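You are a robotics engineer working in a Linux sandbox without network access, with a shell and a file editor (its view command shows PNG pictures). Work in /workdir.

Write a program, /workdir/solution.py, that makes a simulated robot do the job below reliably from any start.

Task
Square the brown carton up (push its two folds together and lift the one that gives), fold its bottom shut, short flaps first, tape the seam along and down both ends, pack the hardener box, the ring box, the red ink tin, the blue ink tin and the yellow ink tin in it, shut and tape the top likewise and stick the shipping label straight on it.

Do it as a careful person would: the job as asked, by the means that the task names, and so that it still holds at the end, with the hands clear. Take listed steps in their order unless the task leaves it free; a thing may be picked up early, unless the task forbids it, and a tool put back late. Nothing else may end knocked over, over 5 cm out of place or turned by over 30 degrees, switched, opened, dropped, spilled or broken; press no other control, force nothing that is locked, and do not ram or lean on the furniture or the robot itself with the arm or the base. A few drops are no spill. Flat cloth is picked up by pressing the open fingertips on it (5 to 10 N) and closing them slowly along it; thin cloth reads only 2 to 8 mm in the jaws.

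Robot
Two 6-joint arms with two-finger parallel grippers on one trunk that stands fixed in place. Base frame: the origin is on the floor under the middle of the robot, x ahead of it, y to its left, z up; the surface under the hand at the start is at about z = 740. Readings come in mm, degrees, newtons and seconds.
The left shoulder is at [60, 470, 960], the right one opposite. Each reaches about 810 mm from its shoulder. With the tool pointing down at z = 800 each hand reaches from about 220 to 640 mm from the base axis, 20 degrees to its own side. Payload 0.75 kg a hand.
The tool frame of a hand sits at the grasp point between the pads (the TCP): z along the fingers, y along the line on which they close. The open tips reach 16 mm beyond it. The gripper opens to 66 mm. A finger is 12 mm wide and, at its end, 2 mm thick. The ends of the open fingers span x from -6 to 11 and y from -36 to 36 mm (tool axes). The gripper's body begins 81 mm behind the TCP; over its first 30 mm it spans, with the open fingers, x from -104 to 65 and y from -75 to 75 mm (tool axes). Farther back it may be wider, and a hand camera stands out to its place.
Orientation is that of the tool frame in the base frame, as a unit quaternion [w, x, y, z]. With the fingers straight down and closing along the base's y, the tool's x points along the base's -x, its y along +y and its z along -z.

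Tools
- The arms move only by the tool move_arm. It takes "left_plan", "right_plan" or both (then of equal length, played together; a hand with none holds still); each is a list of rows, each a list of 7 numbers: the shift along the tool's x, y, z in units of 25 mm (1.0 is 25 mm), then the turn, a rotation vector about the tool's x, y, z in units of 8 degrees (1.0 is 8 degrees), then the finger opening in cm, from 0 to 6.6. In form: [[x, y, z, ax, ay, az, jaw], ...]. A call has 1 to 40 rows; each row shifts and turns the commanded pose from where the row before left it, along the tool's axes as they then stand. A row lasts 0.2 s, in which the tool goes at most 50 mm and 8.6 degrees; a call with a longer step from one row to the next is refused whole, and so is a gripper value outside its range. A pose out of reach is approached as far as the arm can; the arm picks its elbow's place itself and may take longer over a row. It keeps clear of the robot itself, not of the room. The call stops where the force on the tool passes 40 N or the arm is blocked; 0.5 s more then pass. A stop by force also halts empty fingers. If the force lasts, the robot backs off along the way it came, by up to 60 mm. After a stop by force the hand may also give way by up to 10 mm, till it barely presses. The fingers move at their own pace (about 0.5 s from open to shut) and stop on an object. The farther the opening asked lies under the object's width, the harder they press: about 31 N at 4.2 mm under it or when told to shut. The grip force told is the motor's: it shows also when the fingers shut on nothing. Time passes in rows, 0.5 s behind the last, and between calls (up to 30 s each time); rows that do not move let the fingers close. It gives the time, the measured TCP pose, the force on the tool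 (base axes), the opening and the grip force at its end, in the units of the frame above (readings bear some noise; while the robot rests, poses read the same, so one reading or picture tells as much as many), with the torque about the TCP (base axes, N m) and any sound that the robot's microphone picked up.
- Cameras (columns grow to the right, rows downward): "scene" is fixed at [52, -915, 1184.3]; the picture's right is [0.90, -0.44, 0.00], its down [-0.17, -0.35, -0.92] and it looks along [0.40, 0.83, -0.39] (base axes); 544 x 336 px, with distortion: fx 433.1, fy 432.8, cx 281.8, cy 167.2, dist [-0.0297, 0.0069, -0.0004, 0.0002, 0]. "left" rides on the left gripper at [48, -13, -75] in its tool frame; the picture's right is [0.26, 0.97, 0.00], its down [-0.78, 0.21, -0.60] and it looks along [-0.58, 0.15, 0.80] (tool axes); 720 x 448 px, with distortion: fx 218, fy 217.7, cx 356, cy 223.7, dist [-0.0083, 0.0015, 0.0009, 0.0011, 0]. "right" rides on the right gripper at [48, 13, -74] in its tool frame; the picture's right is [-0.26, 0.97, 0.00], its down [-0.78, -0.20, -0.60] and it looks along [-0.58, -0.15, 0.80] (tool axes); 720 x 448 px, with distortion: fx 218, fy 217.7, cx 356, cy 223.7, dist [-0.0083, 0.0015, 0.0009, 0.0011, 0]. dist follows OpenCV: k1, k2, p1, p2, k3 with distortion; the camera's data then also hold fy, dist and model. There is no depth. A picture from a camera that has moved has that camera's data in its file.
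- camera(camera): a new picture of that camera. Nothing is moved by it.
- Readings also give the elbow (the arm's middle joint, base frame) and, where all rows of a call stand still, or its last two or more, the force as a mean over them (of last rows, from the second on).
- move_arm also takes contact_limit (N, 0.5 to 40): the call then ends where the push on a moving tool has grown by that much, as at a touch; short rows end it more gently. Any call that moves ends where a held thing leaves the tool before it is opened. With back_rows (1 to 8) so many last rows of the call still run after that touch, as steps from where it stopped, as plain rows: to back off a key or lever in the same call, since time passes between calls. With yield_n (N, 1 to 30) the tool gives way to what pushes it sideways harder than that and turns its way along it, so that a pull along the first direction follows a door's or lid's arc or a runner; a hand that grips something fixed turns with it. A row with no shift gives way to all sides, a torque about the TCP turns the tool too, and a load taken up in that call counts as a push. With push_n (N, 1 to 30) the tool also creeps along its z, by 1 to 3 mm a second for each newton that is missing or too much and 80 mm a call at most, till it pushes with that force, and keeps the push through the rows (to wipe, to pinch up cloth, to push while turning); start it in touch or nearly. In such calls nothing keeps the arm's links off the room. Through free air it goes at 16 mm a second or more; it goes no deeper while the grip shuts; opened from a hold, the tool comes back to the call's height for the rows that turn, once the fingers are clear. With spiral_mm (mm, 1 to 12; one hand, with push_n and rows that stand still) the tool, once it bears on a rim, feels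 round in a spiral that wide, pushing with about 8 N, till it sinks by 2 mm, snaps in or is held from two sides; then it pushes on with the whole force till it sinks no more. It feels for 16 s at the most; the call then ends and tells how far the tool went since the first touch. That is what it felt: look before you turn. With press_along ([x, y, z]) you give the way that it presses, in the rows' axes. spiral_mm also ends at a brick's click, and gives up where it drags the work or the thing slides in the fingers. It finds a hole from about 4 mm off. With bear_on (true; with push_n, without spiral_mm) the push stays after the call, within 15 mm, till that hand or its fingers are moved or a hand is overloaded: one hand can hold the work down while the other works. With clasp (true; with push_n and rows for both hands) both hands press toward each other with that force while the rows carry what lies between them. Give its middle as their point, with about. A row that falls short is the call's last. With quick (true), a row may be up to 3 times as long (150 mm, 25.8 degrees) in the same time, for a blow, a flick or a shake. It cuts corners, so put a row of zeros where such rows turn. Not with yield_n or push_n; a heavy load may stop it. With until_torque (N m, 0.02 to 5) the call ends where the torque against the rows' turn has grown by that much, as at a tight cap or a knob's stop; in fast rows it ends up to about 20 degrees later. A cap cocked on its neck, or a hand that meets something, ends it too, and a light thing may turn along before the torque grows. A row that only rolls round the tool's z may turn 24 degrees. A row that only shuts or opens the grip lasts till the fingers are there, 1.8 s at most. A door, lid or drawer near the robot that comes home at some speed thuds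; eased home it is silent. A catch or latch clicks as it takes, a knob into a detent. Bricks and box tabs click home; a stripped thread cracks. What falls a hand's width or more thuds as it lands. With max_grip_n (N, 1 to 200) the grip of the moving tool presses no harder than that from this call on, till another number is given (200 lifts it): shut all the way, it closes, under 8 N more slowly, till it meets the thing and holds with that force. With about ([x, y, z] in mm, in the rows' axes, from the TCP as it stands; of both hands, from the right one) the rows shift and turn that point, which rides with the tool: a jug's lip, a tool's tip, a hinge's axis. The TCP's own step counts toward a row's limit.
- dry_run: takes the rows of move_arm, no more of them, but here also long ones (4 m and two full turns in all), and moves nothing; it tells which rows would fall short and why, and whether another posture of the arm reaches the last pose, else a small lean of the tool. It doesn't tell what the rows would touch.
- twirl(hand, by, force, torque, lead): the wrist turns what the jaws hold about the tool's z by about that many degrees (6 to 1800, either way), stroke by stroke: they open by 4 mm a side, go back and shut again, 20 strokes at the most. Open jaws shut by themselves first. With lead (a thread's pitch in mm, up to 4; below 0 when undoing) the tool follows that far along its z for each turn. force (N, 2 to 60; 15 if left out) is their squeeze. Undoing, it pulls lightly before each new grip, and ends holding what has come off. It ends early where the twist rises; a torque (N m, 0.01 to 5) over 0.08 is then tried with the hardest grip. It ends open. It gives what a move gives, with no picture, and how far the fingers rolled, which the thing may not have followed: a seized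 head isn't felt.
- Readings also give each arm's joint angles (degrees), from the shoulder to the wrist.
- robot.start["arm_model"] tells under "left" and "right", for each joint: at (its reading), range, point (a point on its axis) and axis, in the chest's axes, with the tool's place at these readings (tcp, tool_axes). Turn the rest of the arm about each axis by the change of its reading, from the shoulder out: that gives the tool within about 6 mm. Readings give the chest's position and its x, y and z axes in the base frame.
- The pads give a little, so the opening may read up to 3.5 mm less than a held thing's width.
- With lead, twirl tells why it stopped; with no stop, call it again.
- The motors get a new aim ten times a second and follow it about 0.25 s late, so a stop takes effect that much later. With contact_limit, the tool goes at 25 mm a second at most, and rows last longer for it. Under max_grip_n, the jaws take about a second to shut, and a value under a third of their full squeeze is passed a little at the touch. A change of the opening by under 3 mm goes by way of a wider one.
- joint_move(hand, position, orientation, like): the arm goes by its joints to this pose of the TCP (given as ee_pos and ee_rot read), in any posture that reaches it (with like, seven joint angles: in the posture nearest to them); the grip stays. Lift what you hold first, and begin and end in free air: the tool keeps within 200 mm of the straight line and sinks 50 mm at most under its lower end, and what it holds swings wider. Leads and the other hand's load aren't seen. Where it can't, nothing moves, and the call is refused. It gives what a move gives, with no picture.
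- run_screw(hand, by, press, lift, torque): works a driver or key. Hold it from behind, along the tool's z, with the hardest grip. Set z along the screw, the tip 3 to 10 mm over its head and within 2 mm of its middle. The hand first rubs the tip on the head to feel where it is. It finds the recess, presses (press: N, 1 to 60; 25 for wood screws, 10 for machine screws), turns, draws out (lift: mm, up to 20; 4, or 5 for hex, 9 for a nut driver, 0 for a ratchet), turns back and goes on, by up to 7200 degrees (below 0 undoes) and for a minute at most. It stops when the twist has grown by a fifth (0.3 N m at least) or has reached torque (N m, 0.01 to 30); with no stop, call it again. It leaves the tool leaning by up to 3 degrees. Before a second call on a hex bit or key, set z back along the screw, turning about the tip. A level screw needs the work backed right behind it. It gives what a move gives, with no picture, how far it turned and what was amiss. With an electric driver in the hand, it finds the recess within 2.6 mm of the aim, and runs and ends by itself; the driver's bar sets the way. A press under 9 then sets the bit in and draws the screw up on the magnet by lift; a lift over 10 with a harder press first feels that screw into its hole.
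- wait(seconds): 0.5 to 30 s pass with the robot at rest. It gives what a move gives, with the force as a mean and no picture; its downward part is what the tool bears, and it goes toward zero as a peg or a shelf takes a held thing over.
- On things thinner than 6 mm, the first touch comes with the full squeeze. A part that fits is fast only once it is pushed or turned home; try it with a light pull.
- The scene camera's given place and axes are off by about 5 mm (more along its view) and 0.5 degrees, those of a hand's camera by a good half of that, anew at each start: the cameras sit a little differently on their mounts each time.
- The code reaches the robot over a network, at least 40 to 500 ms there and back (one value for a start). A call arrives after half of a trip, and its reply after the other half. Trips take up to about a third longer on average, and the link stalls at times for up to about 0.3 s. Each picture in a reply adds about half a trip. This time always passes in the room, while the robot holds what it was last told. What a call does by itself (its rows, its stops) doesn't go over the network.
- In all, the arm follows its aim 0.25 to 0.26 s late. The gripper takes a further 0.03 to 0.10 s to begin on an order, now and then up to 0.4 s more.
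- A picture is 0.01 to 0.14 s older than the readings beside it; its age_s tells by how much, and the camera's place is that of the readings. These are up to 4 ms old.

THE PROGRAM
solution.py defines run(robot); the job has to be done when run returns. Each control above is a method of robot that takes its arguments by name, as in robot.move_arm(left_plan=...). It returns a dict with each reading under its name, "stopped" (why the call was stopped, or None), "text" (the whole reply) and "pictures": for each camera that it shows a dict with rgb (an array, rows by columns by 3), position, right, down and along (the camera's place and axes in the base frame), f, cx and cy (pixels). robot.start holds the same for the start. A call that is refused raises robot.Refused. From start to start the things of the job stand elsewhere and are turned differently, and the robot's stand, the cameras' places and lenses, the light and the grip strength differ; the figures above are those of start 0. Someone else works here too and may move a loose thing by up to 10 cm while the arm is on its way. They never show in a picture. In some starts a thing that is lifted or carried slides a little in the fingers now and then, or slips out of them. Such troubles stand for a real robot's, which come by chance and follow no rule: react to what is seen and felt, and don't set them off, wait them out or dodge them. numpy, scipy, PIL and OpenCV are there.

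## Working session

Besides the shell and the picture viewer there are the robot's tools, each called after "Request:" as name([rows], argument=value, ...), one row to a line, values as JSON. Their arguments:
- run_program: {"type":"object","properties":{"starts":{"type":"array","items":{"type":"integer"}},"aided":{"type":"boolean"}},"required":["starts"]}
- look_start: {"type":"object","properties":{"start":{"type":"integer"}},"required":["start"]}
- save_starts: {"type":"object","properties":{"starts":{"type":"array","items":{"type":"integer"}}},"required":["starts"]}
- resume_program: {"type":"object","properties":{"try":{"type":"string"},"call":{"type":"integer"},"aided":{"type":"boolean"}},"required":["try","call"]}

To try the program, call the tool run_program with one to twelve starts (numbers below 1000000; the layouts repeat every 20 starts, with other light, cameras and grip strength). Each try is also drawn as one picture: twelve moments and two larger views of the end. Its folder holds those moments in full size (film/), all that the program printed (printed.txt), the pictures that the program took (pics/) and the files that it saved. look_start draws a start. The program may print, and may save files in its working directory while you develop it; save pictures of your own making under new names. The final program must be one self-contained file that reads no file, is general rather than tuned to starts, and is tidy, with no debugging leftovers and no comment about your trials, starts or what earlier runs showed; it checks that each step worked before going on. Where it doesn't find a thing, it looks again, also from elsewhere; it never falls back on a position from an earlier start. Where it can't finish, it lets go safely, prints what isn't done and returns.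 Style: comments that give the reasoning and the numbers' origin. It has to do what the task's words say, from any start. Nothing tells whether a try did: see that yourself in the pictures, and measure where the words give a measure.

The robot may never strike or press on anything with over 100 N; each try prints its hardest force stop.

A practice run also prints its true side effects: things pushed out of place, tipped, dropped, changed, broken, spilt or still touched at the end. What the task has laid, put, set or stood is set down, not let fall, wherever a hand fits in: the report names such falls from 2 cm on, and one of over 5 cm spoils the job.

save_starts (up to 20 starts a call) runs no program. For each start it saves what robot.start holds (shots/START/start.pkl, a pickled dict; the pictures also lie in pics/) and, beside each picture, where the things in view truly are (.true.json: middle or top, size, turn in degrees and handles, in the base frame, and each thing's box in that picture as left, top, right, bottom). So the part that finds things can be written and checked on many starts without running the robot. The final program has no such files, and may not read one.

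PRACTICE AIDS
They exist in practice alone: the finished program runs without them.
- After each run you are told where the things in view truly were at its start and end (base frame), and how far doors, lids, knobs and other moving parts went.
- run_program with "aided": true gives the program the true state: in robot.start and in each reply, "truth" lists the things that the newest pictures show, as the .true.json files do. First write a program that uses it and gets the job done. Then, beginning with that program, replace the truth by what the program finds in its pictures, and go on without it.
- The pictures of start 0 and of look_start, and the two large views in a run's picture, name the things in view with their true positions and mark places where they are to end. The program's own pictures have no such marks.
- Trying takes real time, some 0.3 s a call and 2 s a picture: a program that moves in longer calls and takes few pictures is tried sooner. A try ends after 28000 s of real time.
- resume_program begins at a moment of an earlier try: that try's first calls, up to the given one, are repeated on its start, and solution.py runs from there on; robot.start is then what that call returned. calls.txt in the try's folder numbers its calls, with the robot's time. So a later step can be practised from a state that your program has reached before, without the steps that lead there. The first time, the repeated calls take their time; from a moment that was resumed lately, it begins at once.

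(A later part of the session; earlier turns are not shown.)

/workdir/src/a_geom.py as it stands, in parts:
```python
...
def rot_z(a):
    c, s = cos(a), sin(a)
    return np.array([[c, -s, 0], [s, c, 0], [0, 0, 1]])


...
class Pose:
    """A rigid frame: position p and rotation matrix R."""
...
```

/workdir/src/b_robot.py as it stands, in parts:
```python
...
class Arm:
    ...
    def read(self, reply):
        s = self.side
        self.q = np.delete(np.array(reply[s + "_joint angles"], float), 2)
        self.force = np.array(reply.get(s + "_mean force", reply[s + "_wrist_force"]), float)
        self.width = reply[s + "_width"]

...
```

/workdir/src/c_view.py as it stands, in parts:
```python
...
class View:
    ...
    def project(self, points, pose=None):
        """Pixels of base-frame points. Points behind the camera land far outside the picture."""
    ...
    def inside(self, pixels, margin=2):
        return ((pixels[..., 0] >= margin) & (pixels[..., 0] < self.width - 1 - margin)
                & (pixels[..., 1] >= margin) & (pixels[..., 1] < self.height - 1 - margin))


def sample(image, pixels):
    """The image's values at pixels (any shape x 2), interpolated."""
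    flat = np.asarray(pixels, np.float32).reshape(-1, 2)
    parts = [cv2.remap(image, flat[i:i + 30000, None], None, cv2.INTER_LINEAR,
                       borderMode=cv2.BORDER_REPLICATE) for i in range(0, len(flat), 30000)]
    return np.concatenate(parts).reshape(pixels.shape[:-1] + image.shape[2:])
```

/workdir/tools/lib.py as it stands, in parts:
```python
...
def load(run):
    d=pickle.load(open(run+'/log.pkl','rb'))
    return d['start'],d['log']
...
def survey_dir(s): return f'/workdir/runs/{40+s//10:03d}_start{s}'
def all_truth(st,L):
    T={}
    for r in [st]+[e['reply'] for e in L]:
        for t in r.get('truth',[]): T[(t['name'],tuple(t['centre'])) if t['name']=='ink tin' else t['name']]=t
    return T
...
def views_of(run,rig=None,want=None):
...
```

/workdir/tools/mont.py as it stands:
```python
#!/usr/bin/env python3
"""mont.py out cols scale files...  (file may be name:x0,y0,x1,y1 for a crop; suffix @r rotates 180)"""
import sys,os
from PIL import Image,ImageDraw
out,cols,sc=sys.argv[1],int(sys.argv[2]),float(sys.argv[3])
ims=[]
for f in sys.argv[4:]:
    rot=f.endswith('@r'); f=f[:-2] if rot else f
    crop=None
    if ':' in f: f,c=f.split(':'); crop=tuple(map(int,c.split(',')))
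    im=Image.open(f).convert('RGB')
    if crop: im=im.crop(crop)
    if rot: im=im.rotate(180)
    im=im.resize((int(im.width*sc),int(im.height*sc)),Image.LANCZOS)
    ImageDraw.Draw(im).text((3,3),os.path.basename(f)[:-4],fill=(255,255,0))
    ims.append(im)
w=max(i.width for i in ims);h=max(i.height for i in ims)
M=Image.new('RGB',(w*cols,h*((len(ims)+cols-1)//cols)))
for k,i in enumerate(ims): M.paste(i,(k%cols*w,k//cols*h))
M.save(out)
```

View /workdir/start0/pics/000_scene.png

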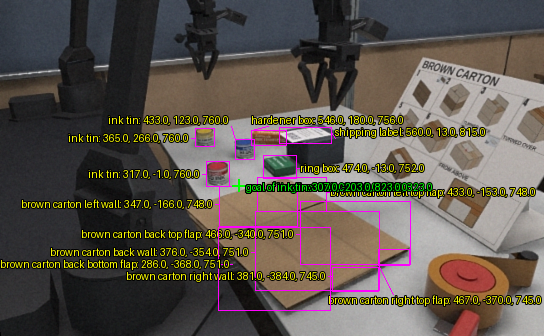

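```bash
cd /workdir; cat tmp/lay.py; python3 - <<'E'
exec(open('tools/lib.py').read())
st,L=load(survey_dir(4))
T=all_truth(st,L)
for k,t in T.items(): print({a:b for a,b in t.items() if a not in('box','boxes')})
E
```

```text
exec(open('tools/lib.py').read())
def layout(s):
    T={}
    for f in glob.glob(f'shots/{s}/pics/*.true.json'):
        d=json.load(open(f)); d=d['things'] if isinstance(d,dict) else d
        for t in d: T[(t['name'],tuple(t['centre'])) if 'tin' in t['name'] else t['name']]=t
    return T
if __name__=='__main__':
    sc=0.33; W,H=int(1200*sc),int(850*sc); M=np.full((H*4,W*5,3),255,np.uint8)
    for s in range(20):
        im=np.full((H,W,3),255,np.uint8); P=lambda p:(int((420-p[1])*sc),int((900-p[0])*sc))
        for x in range(100,900,100): cv2.line(im,P((x,500)),P((x,-900)),(230,230,230))
        for y in range(-700,500,100): cv2.line(im,P((0,y)),P((900,y)),(230,230,230) if y else (150,150,150))
        cv2.line(im,P((170,500)),P((170,-900)),(0,0,0))
        for k,t in layout(s).items():
            n=t['name']
            if 'centre' not in t or (n.startswith('brown carton ')): continue
            F=Pose(t['centre'],rot_z(t['yaw'])); a,b=t['size'][0]/2,t['size'][1]/2; box=(-a,a,-b,b)
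            if n=='brown carton': box=(-110,270,-130,130)
            pts=[P(F@vec(x,y,0)) for x,y in ((box[0],box[2]),(box[1],box[2]),(box[1],box[3]),(box[0],box[3]))]
            col={'brown carton':(40,90,160),'red tape gun':(0,0,255),'ring box':(0,160,0),'hardener box':(0,140,255),'ink tin':(255,0,0)}.get(n,(90,90,90))
            if n=='ink tin': cv2.circle(im,P(t['centre']),int(25.5*sc),col)
            else: cv2.polylines(im,[np.array(pts)],True,col)
        cv2.putText(im,str(s),(5,20),0,.7,(0,0,0)); cv2.rectangle(im,(0,0),(W-1,H-1),(0,0,0))
        M[s//5*H:s//5*H+H,s%5*W:s%5*W+W]=im
    cv2.imwrite('tmp/lay.png',M)
{'name': 'brown carton', 'centre': [380.0, -120.0, 742.0], 'size': [220.0, 101.0, 4.0], 'yaw': -90.0, 'tilt': 0, 'foot_top_z': [740.0, 743.0]}
{'name': 'hardener box', 'centre': [410.0, 270.0, 756.0], 'size': [120.0, 36.0, 32.0], 'yaw': -79.0, 'tilt': 0, 'foot_top_z': [740.0, 772.0]}
{'name': 'brown carton inside', 'top': [335.0, -120.0, 823.0], 'size': [208.0, 148.0], 'yaw': -90.0}
{'name': 'ring box', 'centre': [417.0, 52.0, 752.0], 'size': [75.0, 56.0, 24.0], 'yaw': -160.0, 'tilt': 0, 'foot_top_z': [740.0, 764.0]}
{'name': 'ink tin', 'centre': [311.0, 64.0, 760.0], 'size': [51.0, 51.0, 40.0], 'yaw': -128.0, 'tilt': 0, 'foot_top_z': [740.0, 780.0]}
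{'name': 'ink tin', 'centre': [278.0, 140.0, 760.0], 'size': [51.0, 51.0, 40.0], 'yaw': -2.0, 'tilt': 0, 'foot_top_z': [740.0, 780.0]}
{'name': 'ink tin', 'centre': [495.0, 233.0, 760.0], 'size': [51.0, 51.0, 40.0], 'yaw': 157.0, 'tilt': 0, 'foot_top_z': [740.0, 780.0]}
{'name': 'shipping label', 'centre': [520.0, 110.0, 815.0], 'size': [76.0, 114.0, 0.0], 'yaw': -90.0, 'tilt': 0, 'foot_top_z': [814.0, 816.0]}
{'name': 'brown carton left bottom flap', 'centre': [293.0, -90.0, 748.0], 'handles': [[260.0, -116.0, 749.0]], 'moves': 'turns', 'axis': [0.0, -1.0, 0.03], 'pivot': [333.0, -90.0, 748.0], 'now': 0.0, 'shut_open': [90.0, 0.0]}
{'name': 'brown carton left wall', 'centre': [380.0, -90.0, 748.0], 'moves': 'turns', 'axis': [-1.0, 0.0, 0.0], 'pivot': [380.0, -170.0, 749.0], 'now': 2.0, 'shut_open': [90.0, 0.0]}
{'name': 'brown carton front bottom flap', 'centre': [289.0, -120.0, 742.0], 'handles': [[256.0, -84.0, 742.0]], 'moves': 'turns', 'axis': [0.0, 1.0, 0.0], 'pivot': [329.0, -120.0, 742.0], 'now': 0.0, 'shut_open': [90.0, 0.0]}
{'name': 'brown carton left top flap', 'centre': [467.0, -90.0, 748.0], 'handles': [[500.0, -90.0, 748.0]], 'moves': 'turns', 'axis': [0.0, 1.0, -0.03], 'pivot': [427.0, -90.0, 748.0], 'now': 0.0, 'shut_open': [90.0, 0.0]}
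{'name': 'brown carton back bottom flap', 'centre': [289.0, -280.0, 751.0], 'handles': [[256.0, -316.0, 751.0]], 'moves': 'turns', 'axis': [0.0, -1.0, 0.0], 'pivot': [329.0, -280.0, 751.0], 'now': 0.0, 'shut_open': [90.0, 0.0]}
{'name': 'brown carton front top flap', 'centre': [471.0, -120.0, 742.0], 'handles': [[504.0, -120.0, 742.0]], 'moves': 'turns', 'axis': [0.0, -1.0, 0.0], 'pivot': [431.0, -120.0, 742.0], 'now': 0.0, 'shut_open': [90.0, 0.0]}
{'name': 'brown carton back wall', 'centre': [380.0, -280.0, 751.0], 'moves': 'turns', 'axis': [-1.0, 0.0, 0.0], 'pivot': [380.0, -390.0, 749.0], 'now': 178.0, 'shut_open': [90.0, 0.0]}
{'name': 'brown carton right bottom flap', 'centre': [293.0, -310.0, 745.0], 'handles': [[260.0, -284.0, 744.0]], 'moves': 'turns', 'axis': [0.0, 1.0, -0.03], 'pivot': [333.0, -310.0, 745.0], 'now': -0.0, 'shut_open': [90.0, 0.0]}
{'name': 'brown carton back top flap', 'centre': [471.0, -280.0, 751.0], 'handles': [[504.0, -280.0, 751.0]], 'moves': 'turns', 'axis': [0.0, 1.0, 0.0], 'pivot': [431.0, -280.0, 751.0], 'now': 0.0, 'shut_open': [90.0, 0.0]}
{'name': 'brown carton right top flap', 'centre': [467.0, -310.0, 745.0], 'handles': [[500.0, -310.0, 745.0]], 'moves': 'turns', 'axis': [0.0, -1.0, 0.03], 'pivot': [427.0, -310.0, 745.0], 'now': -0.0, 'shut_open': [90.0, 0.0]}
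{'name': 'brown carton right wall', 'centre': [380.0, -310.0, 745.0], 'moves': 'turns', 'axis': [-1.0, 0.0, 0.0], 'pivot': [380.0, -230.0, 743.0], 'now': 2.0, 'shut_open': [90.0, 0.0]}
{'name': 'label feeder', 'centre': [546.0, 110.0, 777.0], 'size': [120.0, 118.0, 75.0], 'yaw': -90.0, 'tilt': 0, 'foot_top_z': [740.0, 815.0]}
{'name': 'red tape gun', 'centre': [409.0, -526.0, 769.0], 'size': [307.0, 125.0, 58.0], 'yaw': 10.0, 'tilt': 0, 'foot_top_z': [740.0, 798.0], 'handles': [[320.0, -559.0, 769.0]]}
```

```bash
cd /workdir; cat tmp/pnp.py tmp/cal.py; ls tmp
```

```text
exec(open('tools/lib.py').read())
def fit(v,C):
    # carton frame: x along the walls from left fold (-110) to right fold (270); y toward top flaps
    segs=[((54,130.5,12.3),(267,130.5,12.3),(0,1,0)),((54,-130.5,12.3),(267,-130.5,12.3),(0,-1,0)),
          ((270,-50,12.3),(270,50,12.3),(1,0,0)),((268,-128,12.3),(268,-54,12.3),(1,0,0)),((268,54,12.3),(268,128,12.3),(1,0,0)),
          ((-110,-48,5),(-110,48,5),(-1,0,0)),((-108,-128,3),(-108,-54,3),(-1,0,0)),((-108,54,3),(-108,128,3),(-1,0,0)),
          ((-106,130.5,3),(20,130.5,3),(0,1,0)),((-106,-130.5,3),(20,-130.5,3),(0,-1,0))]
    P=[];N=[];T=[]
    for a,b,n in segs:
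        a,b=vec(*a),vec(*b)
        for t in np.linspace(0.03,0.97,int(np.linalg.norm(b-a)/5)): P.append(C@(a+t*(b-a)));N.append(C.R@vec(*n));T.append(C.R@unit(b-a))
    P=np.array(P);N=np.array(N);T=np.array(T)
    f=cv2.GaussianBlur(v.rgb.astype(np.float32),(0,0),0.8)
    sat=(f[...,0]-f[...,2])/(f[...,0]+10); br=f.max(2)
    pose=v.pose
    for w in (40,30,20,10,6,4,4):
        u=v.project(P,pose); t=v.project(P+T,pose)-u; n=np.c_[t[:,1],-t[:,0]]; n/=np.linalg.norm(n,axis=1)[:,None]+1e-9
        n*=np.sign(((v.project(P+N,pose)-u)*n).sum(1))[:,None]
        s=np.arange(-w-3,w+3.1,0.5); px=u[:,None]+s[None,:,None]*n[:,None]
        S=sample(sat,px);B=sample(br,px);ins=v.inside(px)
        g=S[:,4:-8]-S[:,8:-4]; ok=(S[:,:-12]>0.25)&(S[:,12:]<0.2)&(B[:,12:]>70)&(B[:,:-12]>70)&ins[:,:-12]&ins[:,12:]
        g=np.where(ok,g,0); k=g.argmax(1); good=g.max(1)>0.08
        m=u+s[6:-6][k][:,None]*n
        def res(x): 
            q=Pose(pose.p+x[:3],pose.R@from_rotvec(x[3:]))
            return np.r_[((v.project(P[good],q)-m[good])*n[good]).sum(1),(q.p-v.pose.p)*0.002*w]
        r=least_squares(res,np.zeros(6),loss='cauchy',f_scale=max(w/6,0.7)); x=r.x
        pose=Pose(pose.p+x[:3],pose.R@from_rotvec(x[3:]))
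    sd=np.sqrt(np.diag(np.linalg.inv(r.jac.T@r.jac+1e-9*np.eye(6))))
    return pose,good.sum(),np.median(np.abs(r.fun)),sd,(P[good],m[good],n[good])
out=[]
for run in sys.argv[1:]:
    st,L=load(run); t=[t for t in st['truth'] if t['name']=='brown carton'][0]
    b=[t for t in st['truth'] if t['name']=='brown carton back wall'][0]
    yaw=atan2(b['pivot'][1]-t['centre'][1],b['pivot'][0]-t['centre'][0])
    C=Pose([*t['centre'][:2],740],rot_z(yaw)); print(run,yaw)
    for e in L:
        if e['call']=='move_arm': last=e['reply']
        if e['call']!='camera': continue
        side,p=pic(run,e); v=View(p); q=np.delete(last[side+'_joint angles'],2); T=forward(side,q)
        mount=T.inv()@v.pose
        pose,n,med,sd,obs=fit(v,C); true=pose@mount.inv()
        if np.linalg.norm(true.p-T.p)<30:

            out.append((run,side,q,{k:x for k,x in p.items() if k!="rgb"},obs,last[side+"_wrist_force"]))
pickle.dump(out,open('tmp/pnp.pkl','wb'))
exec(open('tools/lib.py').read())
np.set_printoptions(precision=2)
D=pickle.load(open('tmp/pnp.pkl','rb'))
def grav(side,q):
    T,pts,ax=chain(side,q); el,wr=pts[2],pts[3]
    ms=[(0.79,SHOULDER[side]+0.72*(el-SHOULDER[side]),1),(0.74,el+0.62*(wr-el),2),(0.85,wr+0.5*(T.p-wr)+T.R[:,0]*0,5)]
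    return np.array([sum(np.cross(c-pts[j],-Z*m*9.81)@ax[j] for m,c,k in ms if k>=j)/1000 for j in range(6)])
for key in sorted({d[:2] for d in D}):
    E=[d for d in D if d[:2]==key]; side=key[1]
    V=[View(dict(d[3],rgb=np.zeros((448,720,3),np.uint8))) for d in E]
    G=[grav(side,d[2]) for d in E]
    for mode in (0,1,2):
        def res(x,per=False):
            r=[]
            for d,v,g in zip(E,V,G):
                q=d[2]; mount=forward(side,q).inv()@v.pose
                dq=x[:6].copy()
                if mode>0: dq+=x[12:18]*g
                if mode>1: dq+=x[18:24]*np.tanh(g/0.05)
                pose=forward(side,q+dq)@mount@Pose(x[6:9],from_rotvec(x[9:12]))
                P,m,n=d[4]; r.append(((v.project(P,pose)-m)*n).sum(1))
            if per: return np.array([np.median(np.abs(a)) for a in r])
            return np.r_[np.concatenate(r)*0.3,x[:6]/2,x[6:9]/2,x[9:12]/.25,x[12:18]/2,x[18:]/2]
        s=least_squares(res,np.zeros(24),loss='soft_l1'); x=s.x
        print(key,mode,len(E),round(s.cost,1),x[:6],x[6:9],x[9:12],x[13:17],x[19:23],'med',res(x,True).mean().round(2),res(x,True).max().round(2))
cal.py
design.py
design2.py
fm.py
g003.png
g005.png
g007.png
hand.py
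k.py
k2.py
k3.py
k4.py
lay.png
lay.py
m.png
m2.png
mock
ortho.py
pnp.pkl
pnp.py
reach.py
rect.py
sc0.png
sc1.png
sum.py
tsearch.py
```

View /workdir/tmp/lay.png

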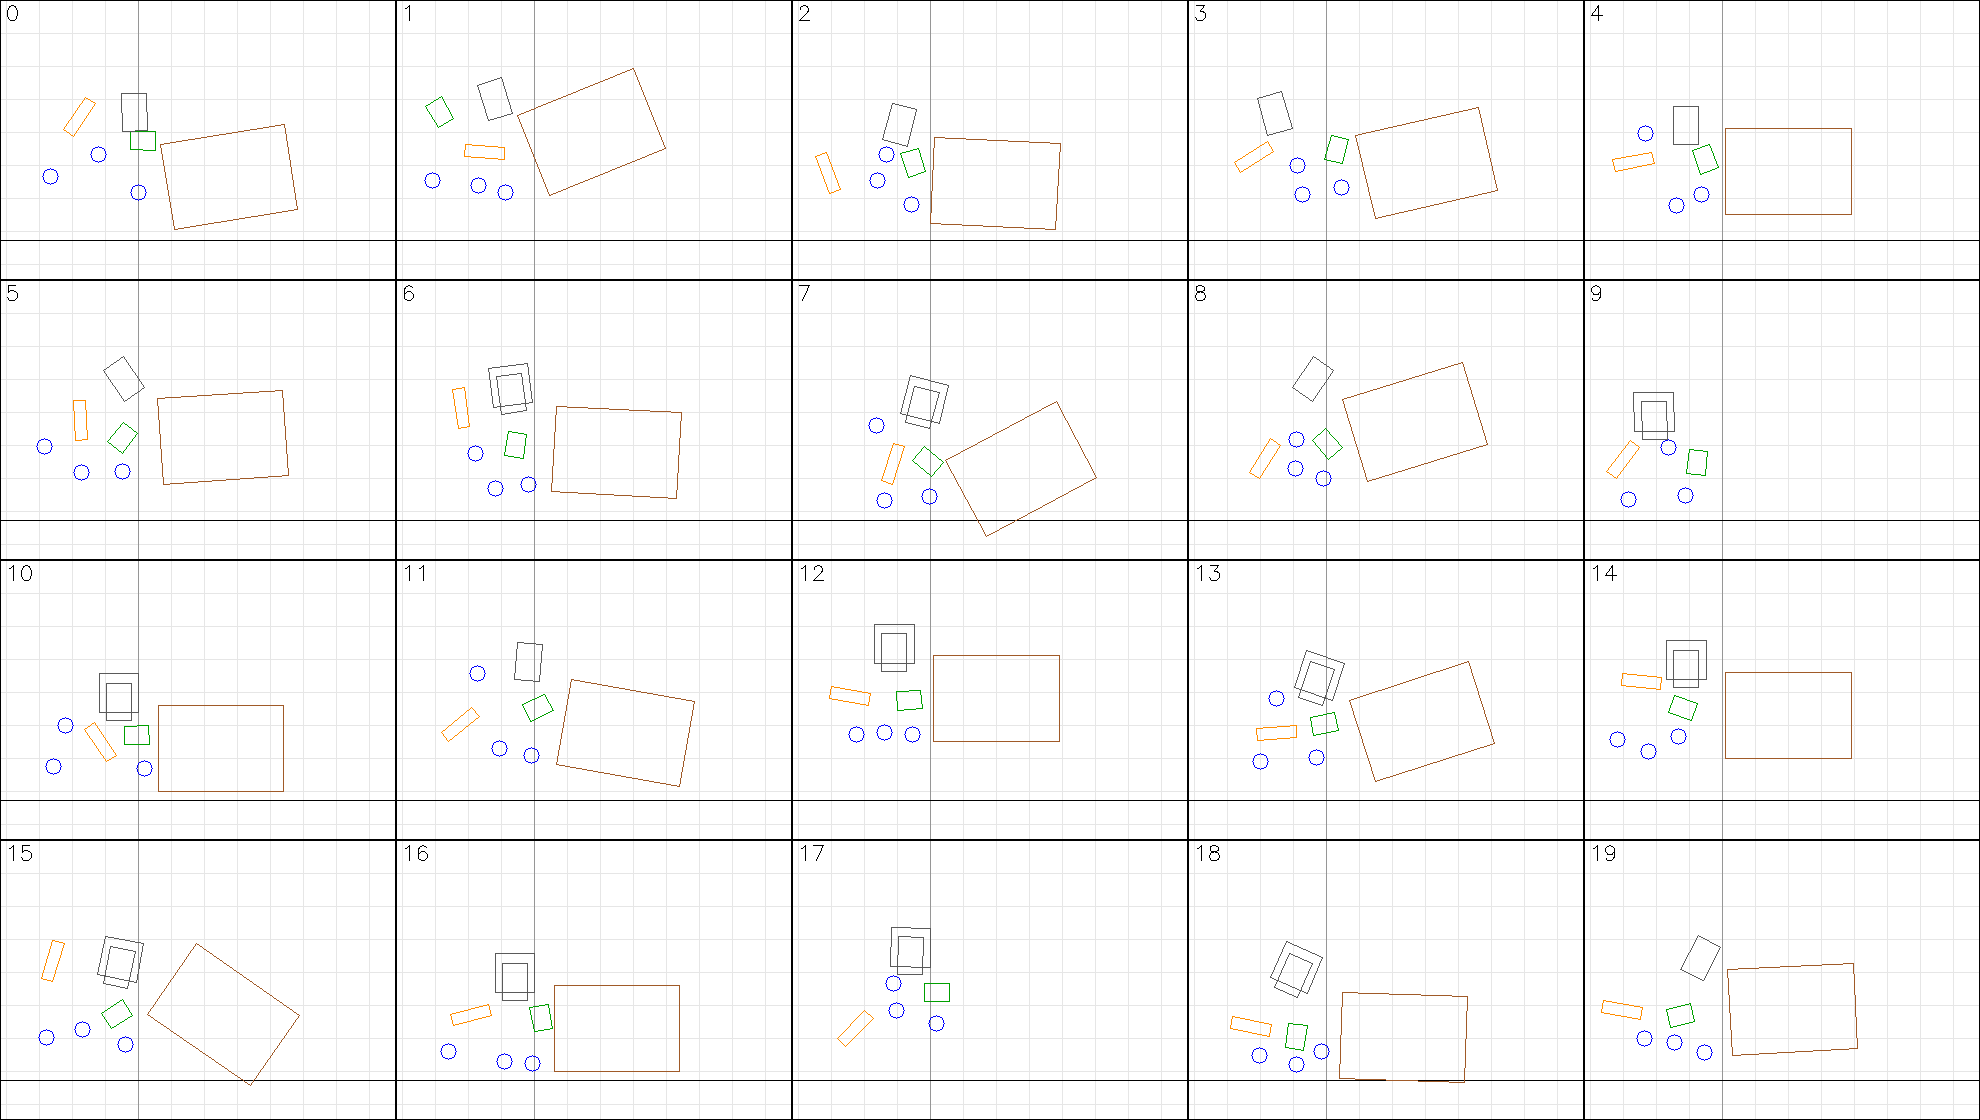

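```bash
cd /workdir; python3 tools/mont.py tmp/m.png 4 0.66 runs/040_start0/c0*_left.png runs/040_start0/c0*_right.png; ls runs/040_start0
```

```text
c002_left.png
c003_right.png
c005_left.png
c006_right.png
c008_left.png
c009_right.png
c011_left.png
c012_right.png
c014_left.png
c015_right.png
c017_left.png
c018_right.png
c020_left.png
c021_right.png
c023_left.png
c024_right.png
c025_scene.png
calls.txt
film
film.png
log.pkl
pics
printed.txt
solution.py
```

View /workdir/tmp/m.png

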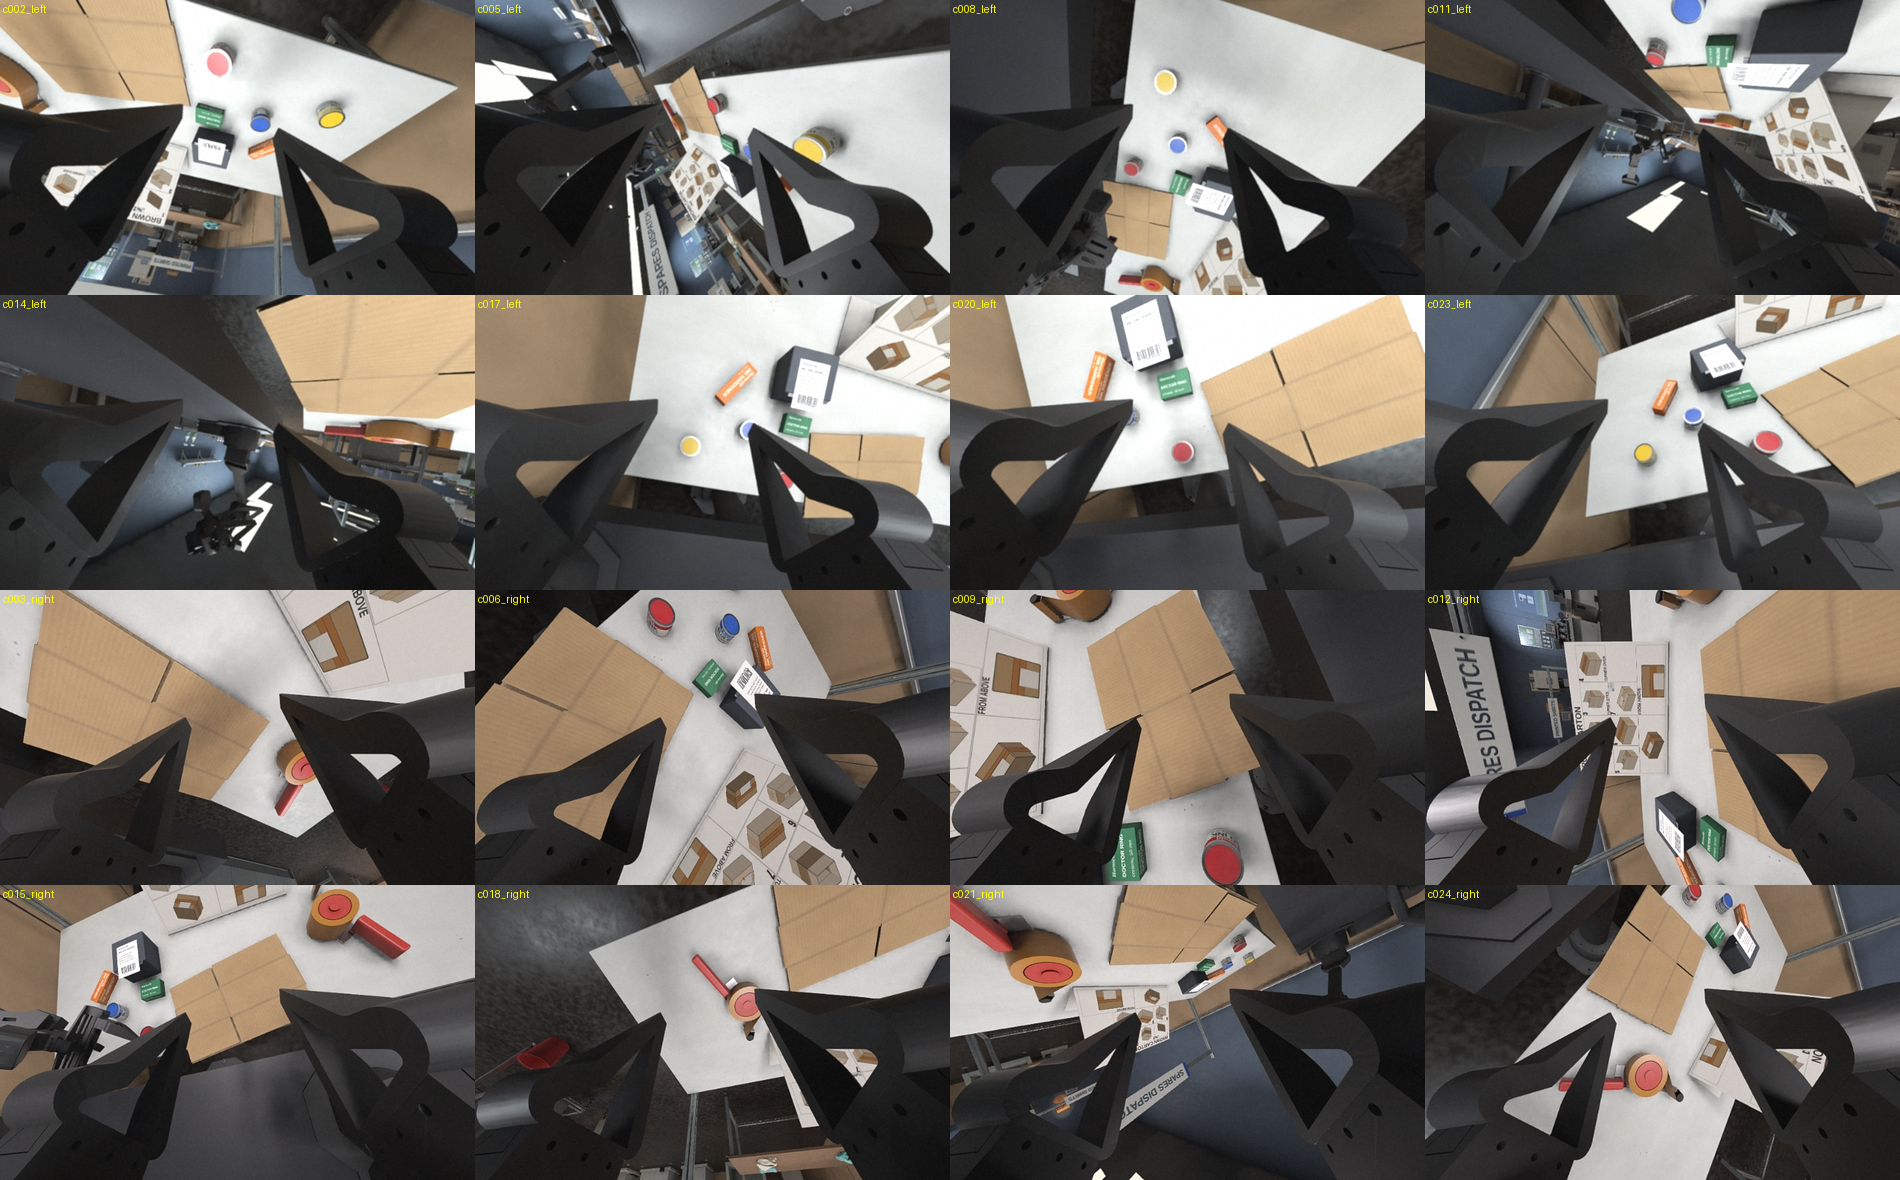

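```bash
cd /workdir
cat > tmp/col.py <<'E'
exec(open('tools/lib.py').read())
for s in range(20):
    rig,V,T=views_of(survey_dir(s)); t=T['brown carton']; C=Pose([*t['centre'][:2],740],rot_z(t['yaw']))
    out=f'{s:2d}'
    for cam in ('left','right','scene'):
        tab=[];car=[];tv=[]
        for v in V:
            if v.camera!=cam: continue
            g=np.array([(x,y,740) for x in range(320,600,10) for y in range(-700,350,10)],float); u=v.project(g); ok=v.inside(u)&(sample(v.free,u)>0.99)
            c=sample(v.rgb.astype(np.float32),u)[ok]; c=c[(c.min(1)>0.8*c.max(1))&(c.min(1)>90)]; tab.append(c); tv.append(np.median(c) if len(c) else 0)
            g=C@np.array([(x,y,10) for x in range(-60,220,10) for y in range(-80,80,10)],float); u=v.project(g); ok=v.inside(u)&(sample(v.free,u)>0.99)
            car.append(sample(v.rgb.astype(np.float32),u)[ok])
        tab=np.vstack(tab); car=np.vstack(car); w=np.median(tab[tab.max(1)<250],0)
        if len(car):
            h=cv2.cvtColor((car/w*w.mean()/255)[None].astype(np.float32),cv2.COLOR_RGB2HSV)[0]
            out+=f' | {cam[0]} w{w.round().astype(int)} {min(tv):.0f}-{max(tv):.0f} h{np.percentile(h[:,0],5):.0f}-{np.percentile(h[:,0],95):.0f} s{np.percentile(h[:,1],5):.2f}-{np.percentile(h[:,1],95):.2f}'
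    print(out)
E
python3 tmp/col.py
```

```text
 0 | l w[228 231 229] 227-252 h31-34 s0.30-0.36 | r w[203 200 198] 189-209 h30-33 s0.34-0.37 | s w[176 174 174] 174-174 h30-34 s0.34-0.37
 1 | l w[180 188 185] 178-200 h31-35 s0.33-0.36 | r w[207 210 199] 188-220 h31-34 s0.34-0.37 | s w[188 191 180] 182-182 h32-33 s0.34-0.37
 2 | l w[229 219 201] 200-228 h31-34 s0.15-0.39 | r w[197 188 173] 168-198 h31-34 s0.35-0.39 | s w[199 191 173] 184-184 h32-33 s0.36-0.38
 3 | l w[195 197 190] 173-204 h31-34 s0.33-0.37 | r w[195 188 182] 165-205 h31-34 s0.34-0.37 | s w[172 158 144] 156-156 h31-33 s0.36-0.38
 4 | l w[205 197 188] 185-216 h31-33 s0.30-0.38 | r w[184 181 168] 160-191 h31-33 s0.35-0.38 | s w[170 169 162] 167-167 h31-34 s0.34-0.38
 5 | l w[207 209 194] 193-210 h32-34 s0.34-0.37 | r w[182 188 176] 172-196 h30-108 s0.01-0.38 | s w[188 187 173] 183-183 h31-35 s0.34-0.38
 6 | l w[214 212 203] 204-217 h33-36 s0.33-0.37 | r w[216 210 192] 196-223 h32-35 s0.34-0.38 | s w[212 213 206] 211-211 h33-34 s0.33-0.35
 7 | l w[211 209 206] 195-236 h32-34 s0.34-0.37 | r w[207 210 205] 190-225 h31-34 s0.33-0.37 | s w[193 193 185] 191-191 h31-34 s0.34-0.37
 8 | l w[178 200 203] 183-199 h30-36 s0.05-0.37 | r w[179 195 196] 178-211 h30-34 s0.34-0.37 | s w[183 182 177] 180-180 h32-33 s0.33-0.36
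 9 | l w[191 191 180] 169-200 h32-34 s0.34-0.37 | r w[188 186 177] 171-192 h30-33 s0.34-0.37 | s w[165 166 161] 164-164 h30-34 s0.34-0.37
10 | l w[203 207 202] 192-222 h32-34 s0.34-0.37 | r w[199 196 182] 181-212 h31-34 s0.34-0.38 | s w[170 172 163] 169-169 h32-35 s0.35-0.38
11 | l w[230 211 192] 193-228 h31-34 s0.34-0.38 | r w[209 200 184] 174-212 h32-34 s0.35-0.37 | s w[198 189 176] 184-184 h32-33 s0.35-0.37
12 | l w[207 204 197] 198-207 h32-33 s0.29-0.36 | r w[206 207 210] 195-220 h31-34 s0.33-0.36 | s w[179 174 165] 173-173 h31-33 s0.34-0.36
13 | l w[189 191 189] 166-202 h31-34 s0.33-0.37 | r w[196 192 185] 179-208 h31-34 s0.34-0.37 | s w[187 195 193] 192-192 h31-34 s0.34-0.36
14 | l w[179 182 177] 163-199 h32-34 s0.34-0.37 | r w[183 178 166] 166-199 h32-34 s0.35-0.37 | s w[187 189 181] 186-186 h32-34 s0.34-0.36
15 | l w[211 207 191] 186-223 h31-35 s0.33-0.38 | r w[189 189 175] 173-208 h31-34 s0.35-0.38 | s w[181 184 171] 180-180 h32-34 s0.35-0.37
16 | l w[202 206 200] 187-218 h30-110 s0.02-0.37 | r w[191 197 189] 177-206 h31-34 s0.23-0.37 | s w[198 199 191] 196-196 h31-34 s0.34-0.36
17 | l w[218 209 205] 198-235 h31-35 s0.05-0.36 | r w[183 185 178] 178-205 h31-35 s0.33-0.37 | s w[175 180 178] 177-177 h32-34 s0.34-0.36
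18 | l w[212 198 187] 184-226 h31-34 s0.35-0.40 | r w[221 211 193] 192-222 h31-34 s0.35-0.39 | s w[214 205 190] 201-201 h31-34 s0.35-0.38
19 | l w[222 218 209] 193-235 h32-34 s0.33-0.36 | r w[205 206 196] 182-218 h31-35 s0.33-0.37 | s w[198 196 186] 194-194 h32-33 s0.34-0.36
```

```bash
cd /workdir; python3 - <<'E'
exec(open('tools/lib.py').read())
for s in range(20):
    st,L=load(survey_dir(s)); T=all_truth(st,L)
    f=lambda n: (lambda t: f"({t['centre'][0]:.0f},{t['centre'][1]:.0f},{t['yaw']:.0f})")(T[n]) if n in T else '-'
    other=[k for k in T if isinstance(k,str) and not k.startswith('brown carton') and k not in('hardener box','ring box','shipping label','label feeder','red tape gun')]
    print(s,'C',f('brown carton'),'lab',f('shipping label'),'gun',f('red tape gun'),[(k,f(k)) for k in other])
print(T[other[0]])
E
cat tmp/ortho.py; python3 tools/mont.py tmp/m.png 3 2 runs/040_start0/c020_left.png:170,0,470,220 runs/040_start0/c015_right.png:400,0,700,220 runs/040_start0/c006_right.png:200,0,500,220 runs/040_start0/c009_right.png:200,228,500,448 runs/040_start0/c024_right.png:170,180,470,400 runs/040_start0/c021_right.png:0,0,300,220
```

```text
0 C (351,-196,-81) lab (560,13,-89) gun (472,-602,25) [('carton leaflet', '(761,-305,-93)')]
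1 C (470,-99,-68) lab (599,119,-73) gun (483,-459,13) []
2 C (348,-116,-93) lab (522,93,-105) gun (435,-466,13) [('carton leaflet', '(756,-274,-82)')]
3 C (388,-225,-77) lab (556,157,-74) gun (551,-550,13) [('carton leaflet', '(703,-211,-96)')]
4 C (380,-120,-90) lab (520,110,-90) gun (409,-526,10) []
5 C (418,-175,-86) lab (601,44,-56) gun (479,-566,28) []
6 C (382,-168,-93) lab (555,70,-83) gun (448,-564,11) []
7 C (289,-204,-62) lab (513,25,-104) gun (379,-623,-4) [('carton leaflet', '(725,-161,-89)')]
8 C (446,-192,-73) lab (601,41,-124) gun (501,-585,12) []
9 C (299,-110,-63) lab (474,207,-89) gun (391,-502,24) [('carton leaflet', '(646,-95,-94)')]
10 C (330,-170,-90) lab (470,60,-90) gun (359,-576,10) [('carton leaflet', '(729,-270,-90)')]
11 C (390,-197,-100) lab (591,19,-95) gun (527,-551,11) []
12 C (480,-120,-90) lab (620,110,-90) gun (509,-526,10) []
13 C (385,-213,-72) lab (525,30,-108) gun (411,-560,1) [('carton leaflet', '(719,-337,-81)')]
14 C (430,-120,-90) lab (570,110,-90) gun (459,-526,10) []
15 C (416,-191,-125) lab (514,59,-101) gun (393,-539,11) []
16 C (330,-170,-90) lab (470,60,-90) gun (359,-576,10) [('carton leaflet', '(729,-270,-90)')]
17 C (424,-214,-100) lab (549,61,-91) gun (546,-511,23) []
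18 C (304,-153,-92) lab (490,101,-114) gun (385,-545,33) [('carton leaflet', '(704,-247,-90)')]
19 C (383,-133,-87) lab (541,66,-118) gun (414,-481,19) []
exec(open('/workdir/tools/lib.py').read())
import warnings; warnings.simplefilter('ignore')
ims=[]; S=4.0
ys,xs=np.meshgrid(np.arange(650,-900,-S),np.arange(950,100,-S)); P=np.stack([xs,ys,xs*0+745],-1)
for s in range(20):
    rig,V,T=views_of(survey_dir(s)); A=[]
    for v in V:
        u=v.project(P); d=v.pose.p-P; ok=v.inside(u)&(sample(v.free,u)>0.99)&(d[...,2]/np.linalg.norm(d,axis=-1)>0.4)
        t=(833-745)/d[...,2]; ok&=P[...,0]+t*d[...,0]>175
        A.append(np.where(ok[...,None],sample(v.rgb,u),np.nan))
    im=np.nan_to_num(np.nanmedian(A,0)).astype(np.uint8).copy()
    for x in range(200,900,100): cv2.line(im,(0,int((950-x)/S)),(8,int((950-x)/S)),(255,255,0))
    for x in range(200,900,100):
        for y in range(-800,700,100): cv2.circle(im,(int((650-y)/S),int((950-x)/S)),1,(255,0,255) if y==0 or x==400 else (0,160,255),-1)
    cv2.putText(im,str(s),(5,20),0,.7,(255,255,0),2); ims.append(im)
show(ims,4,1.25)Traceback (most recent call last):
  File "<stdin>", line 7, in <module>
IndexError: list index out of range
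```

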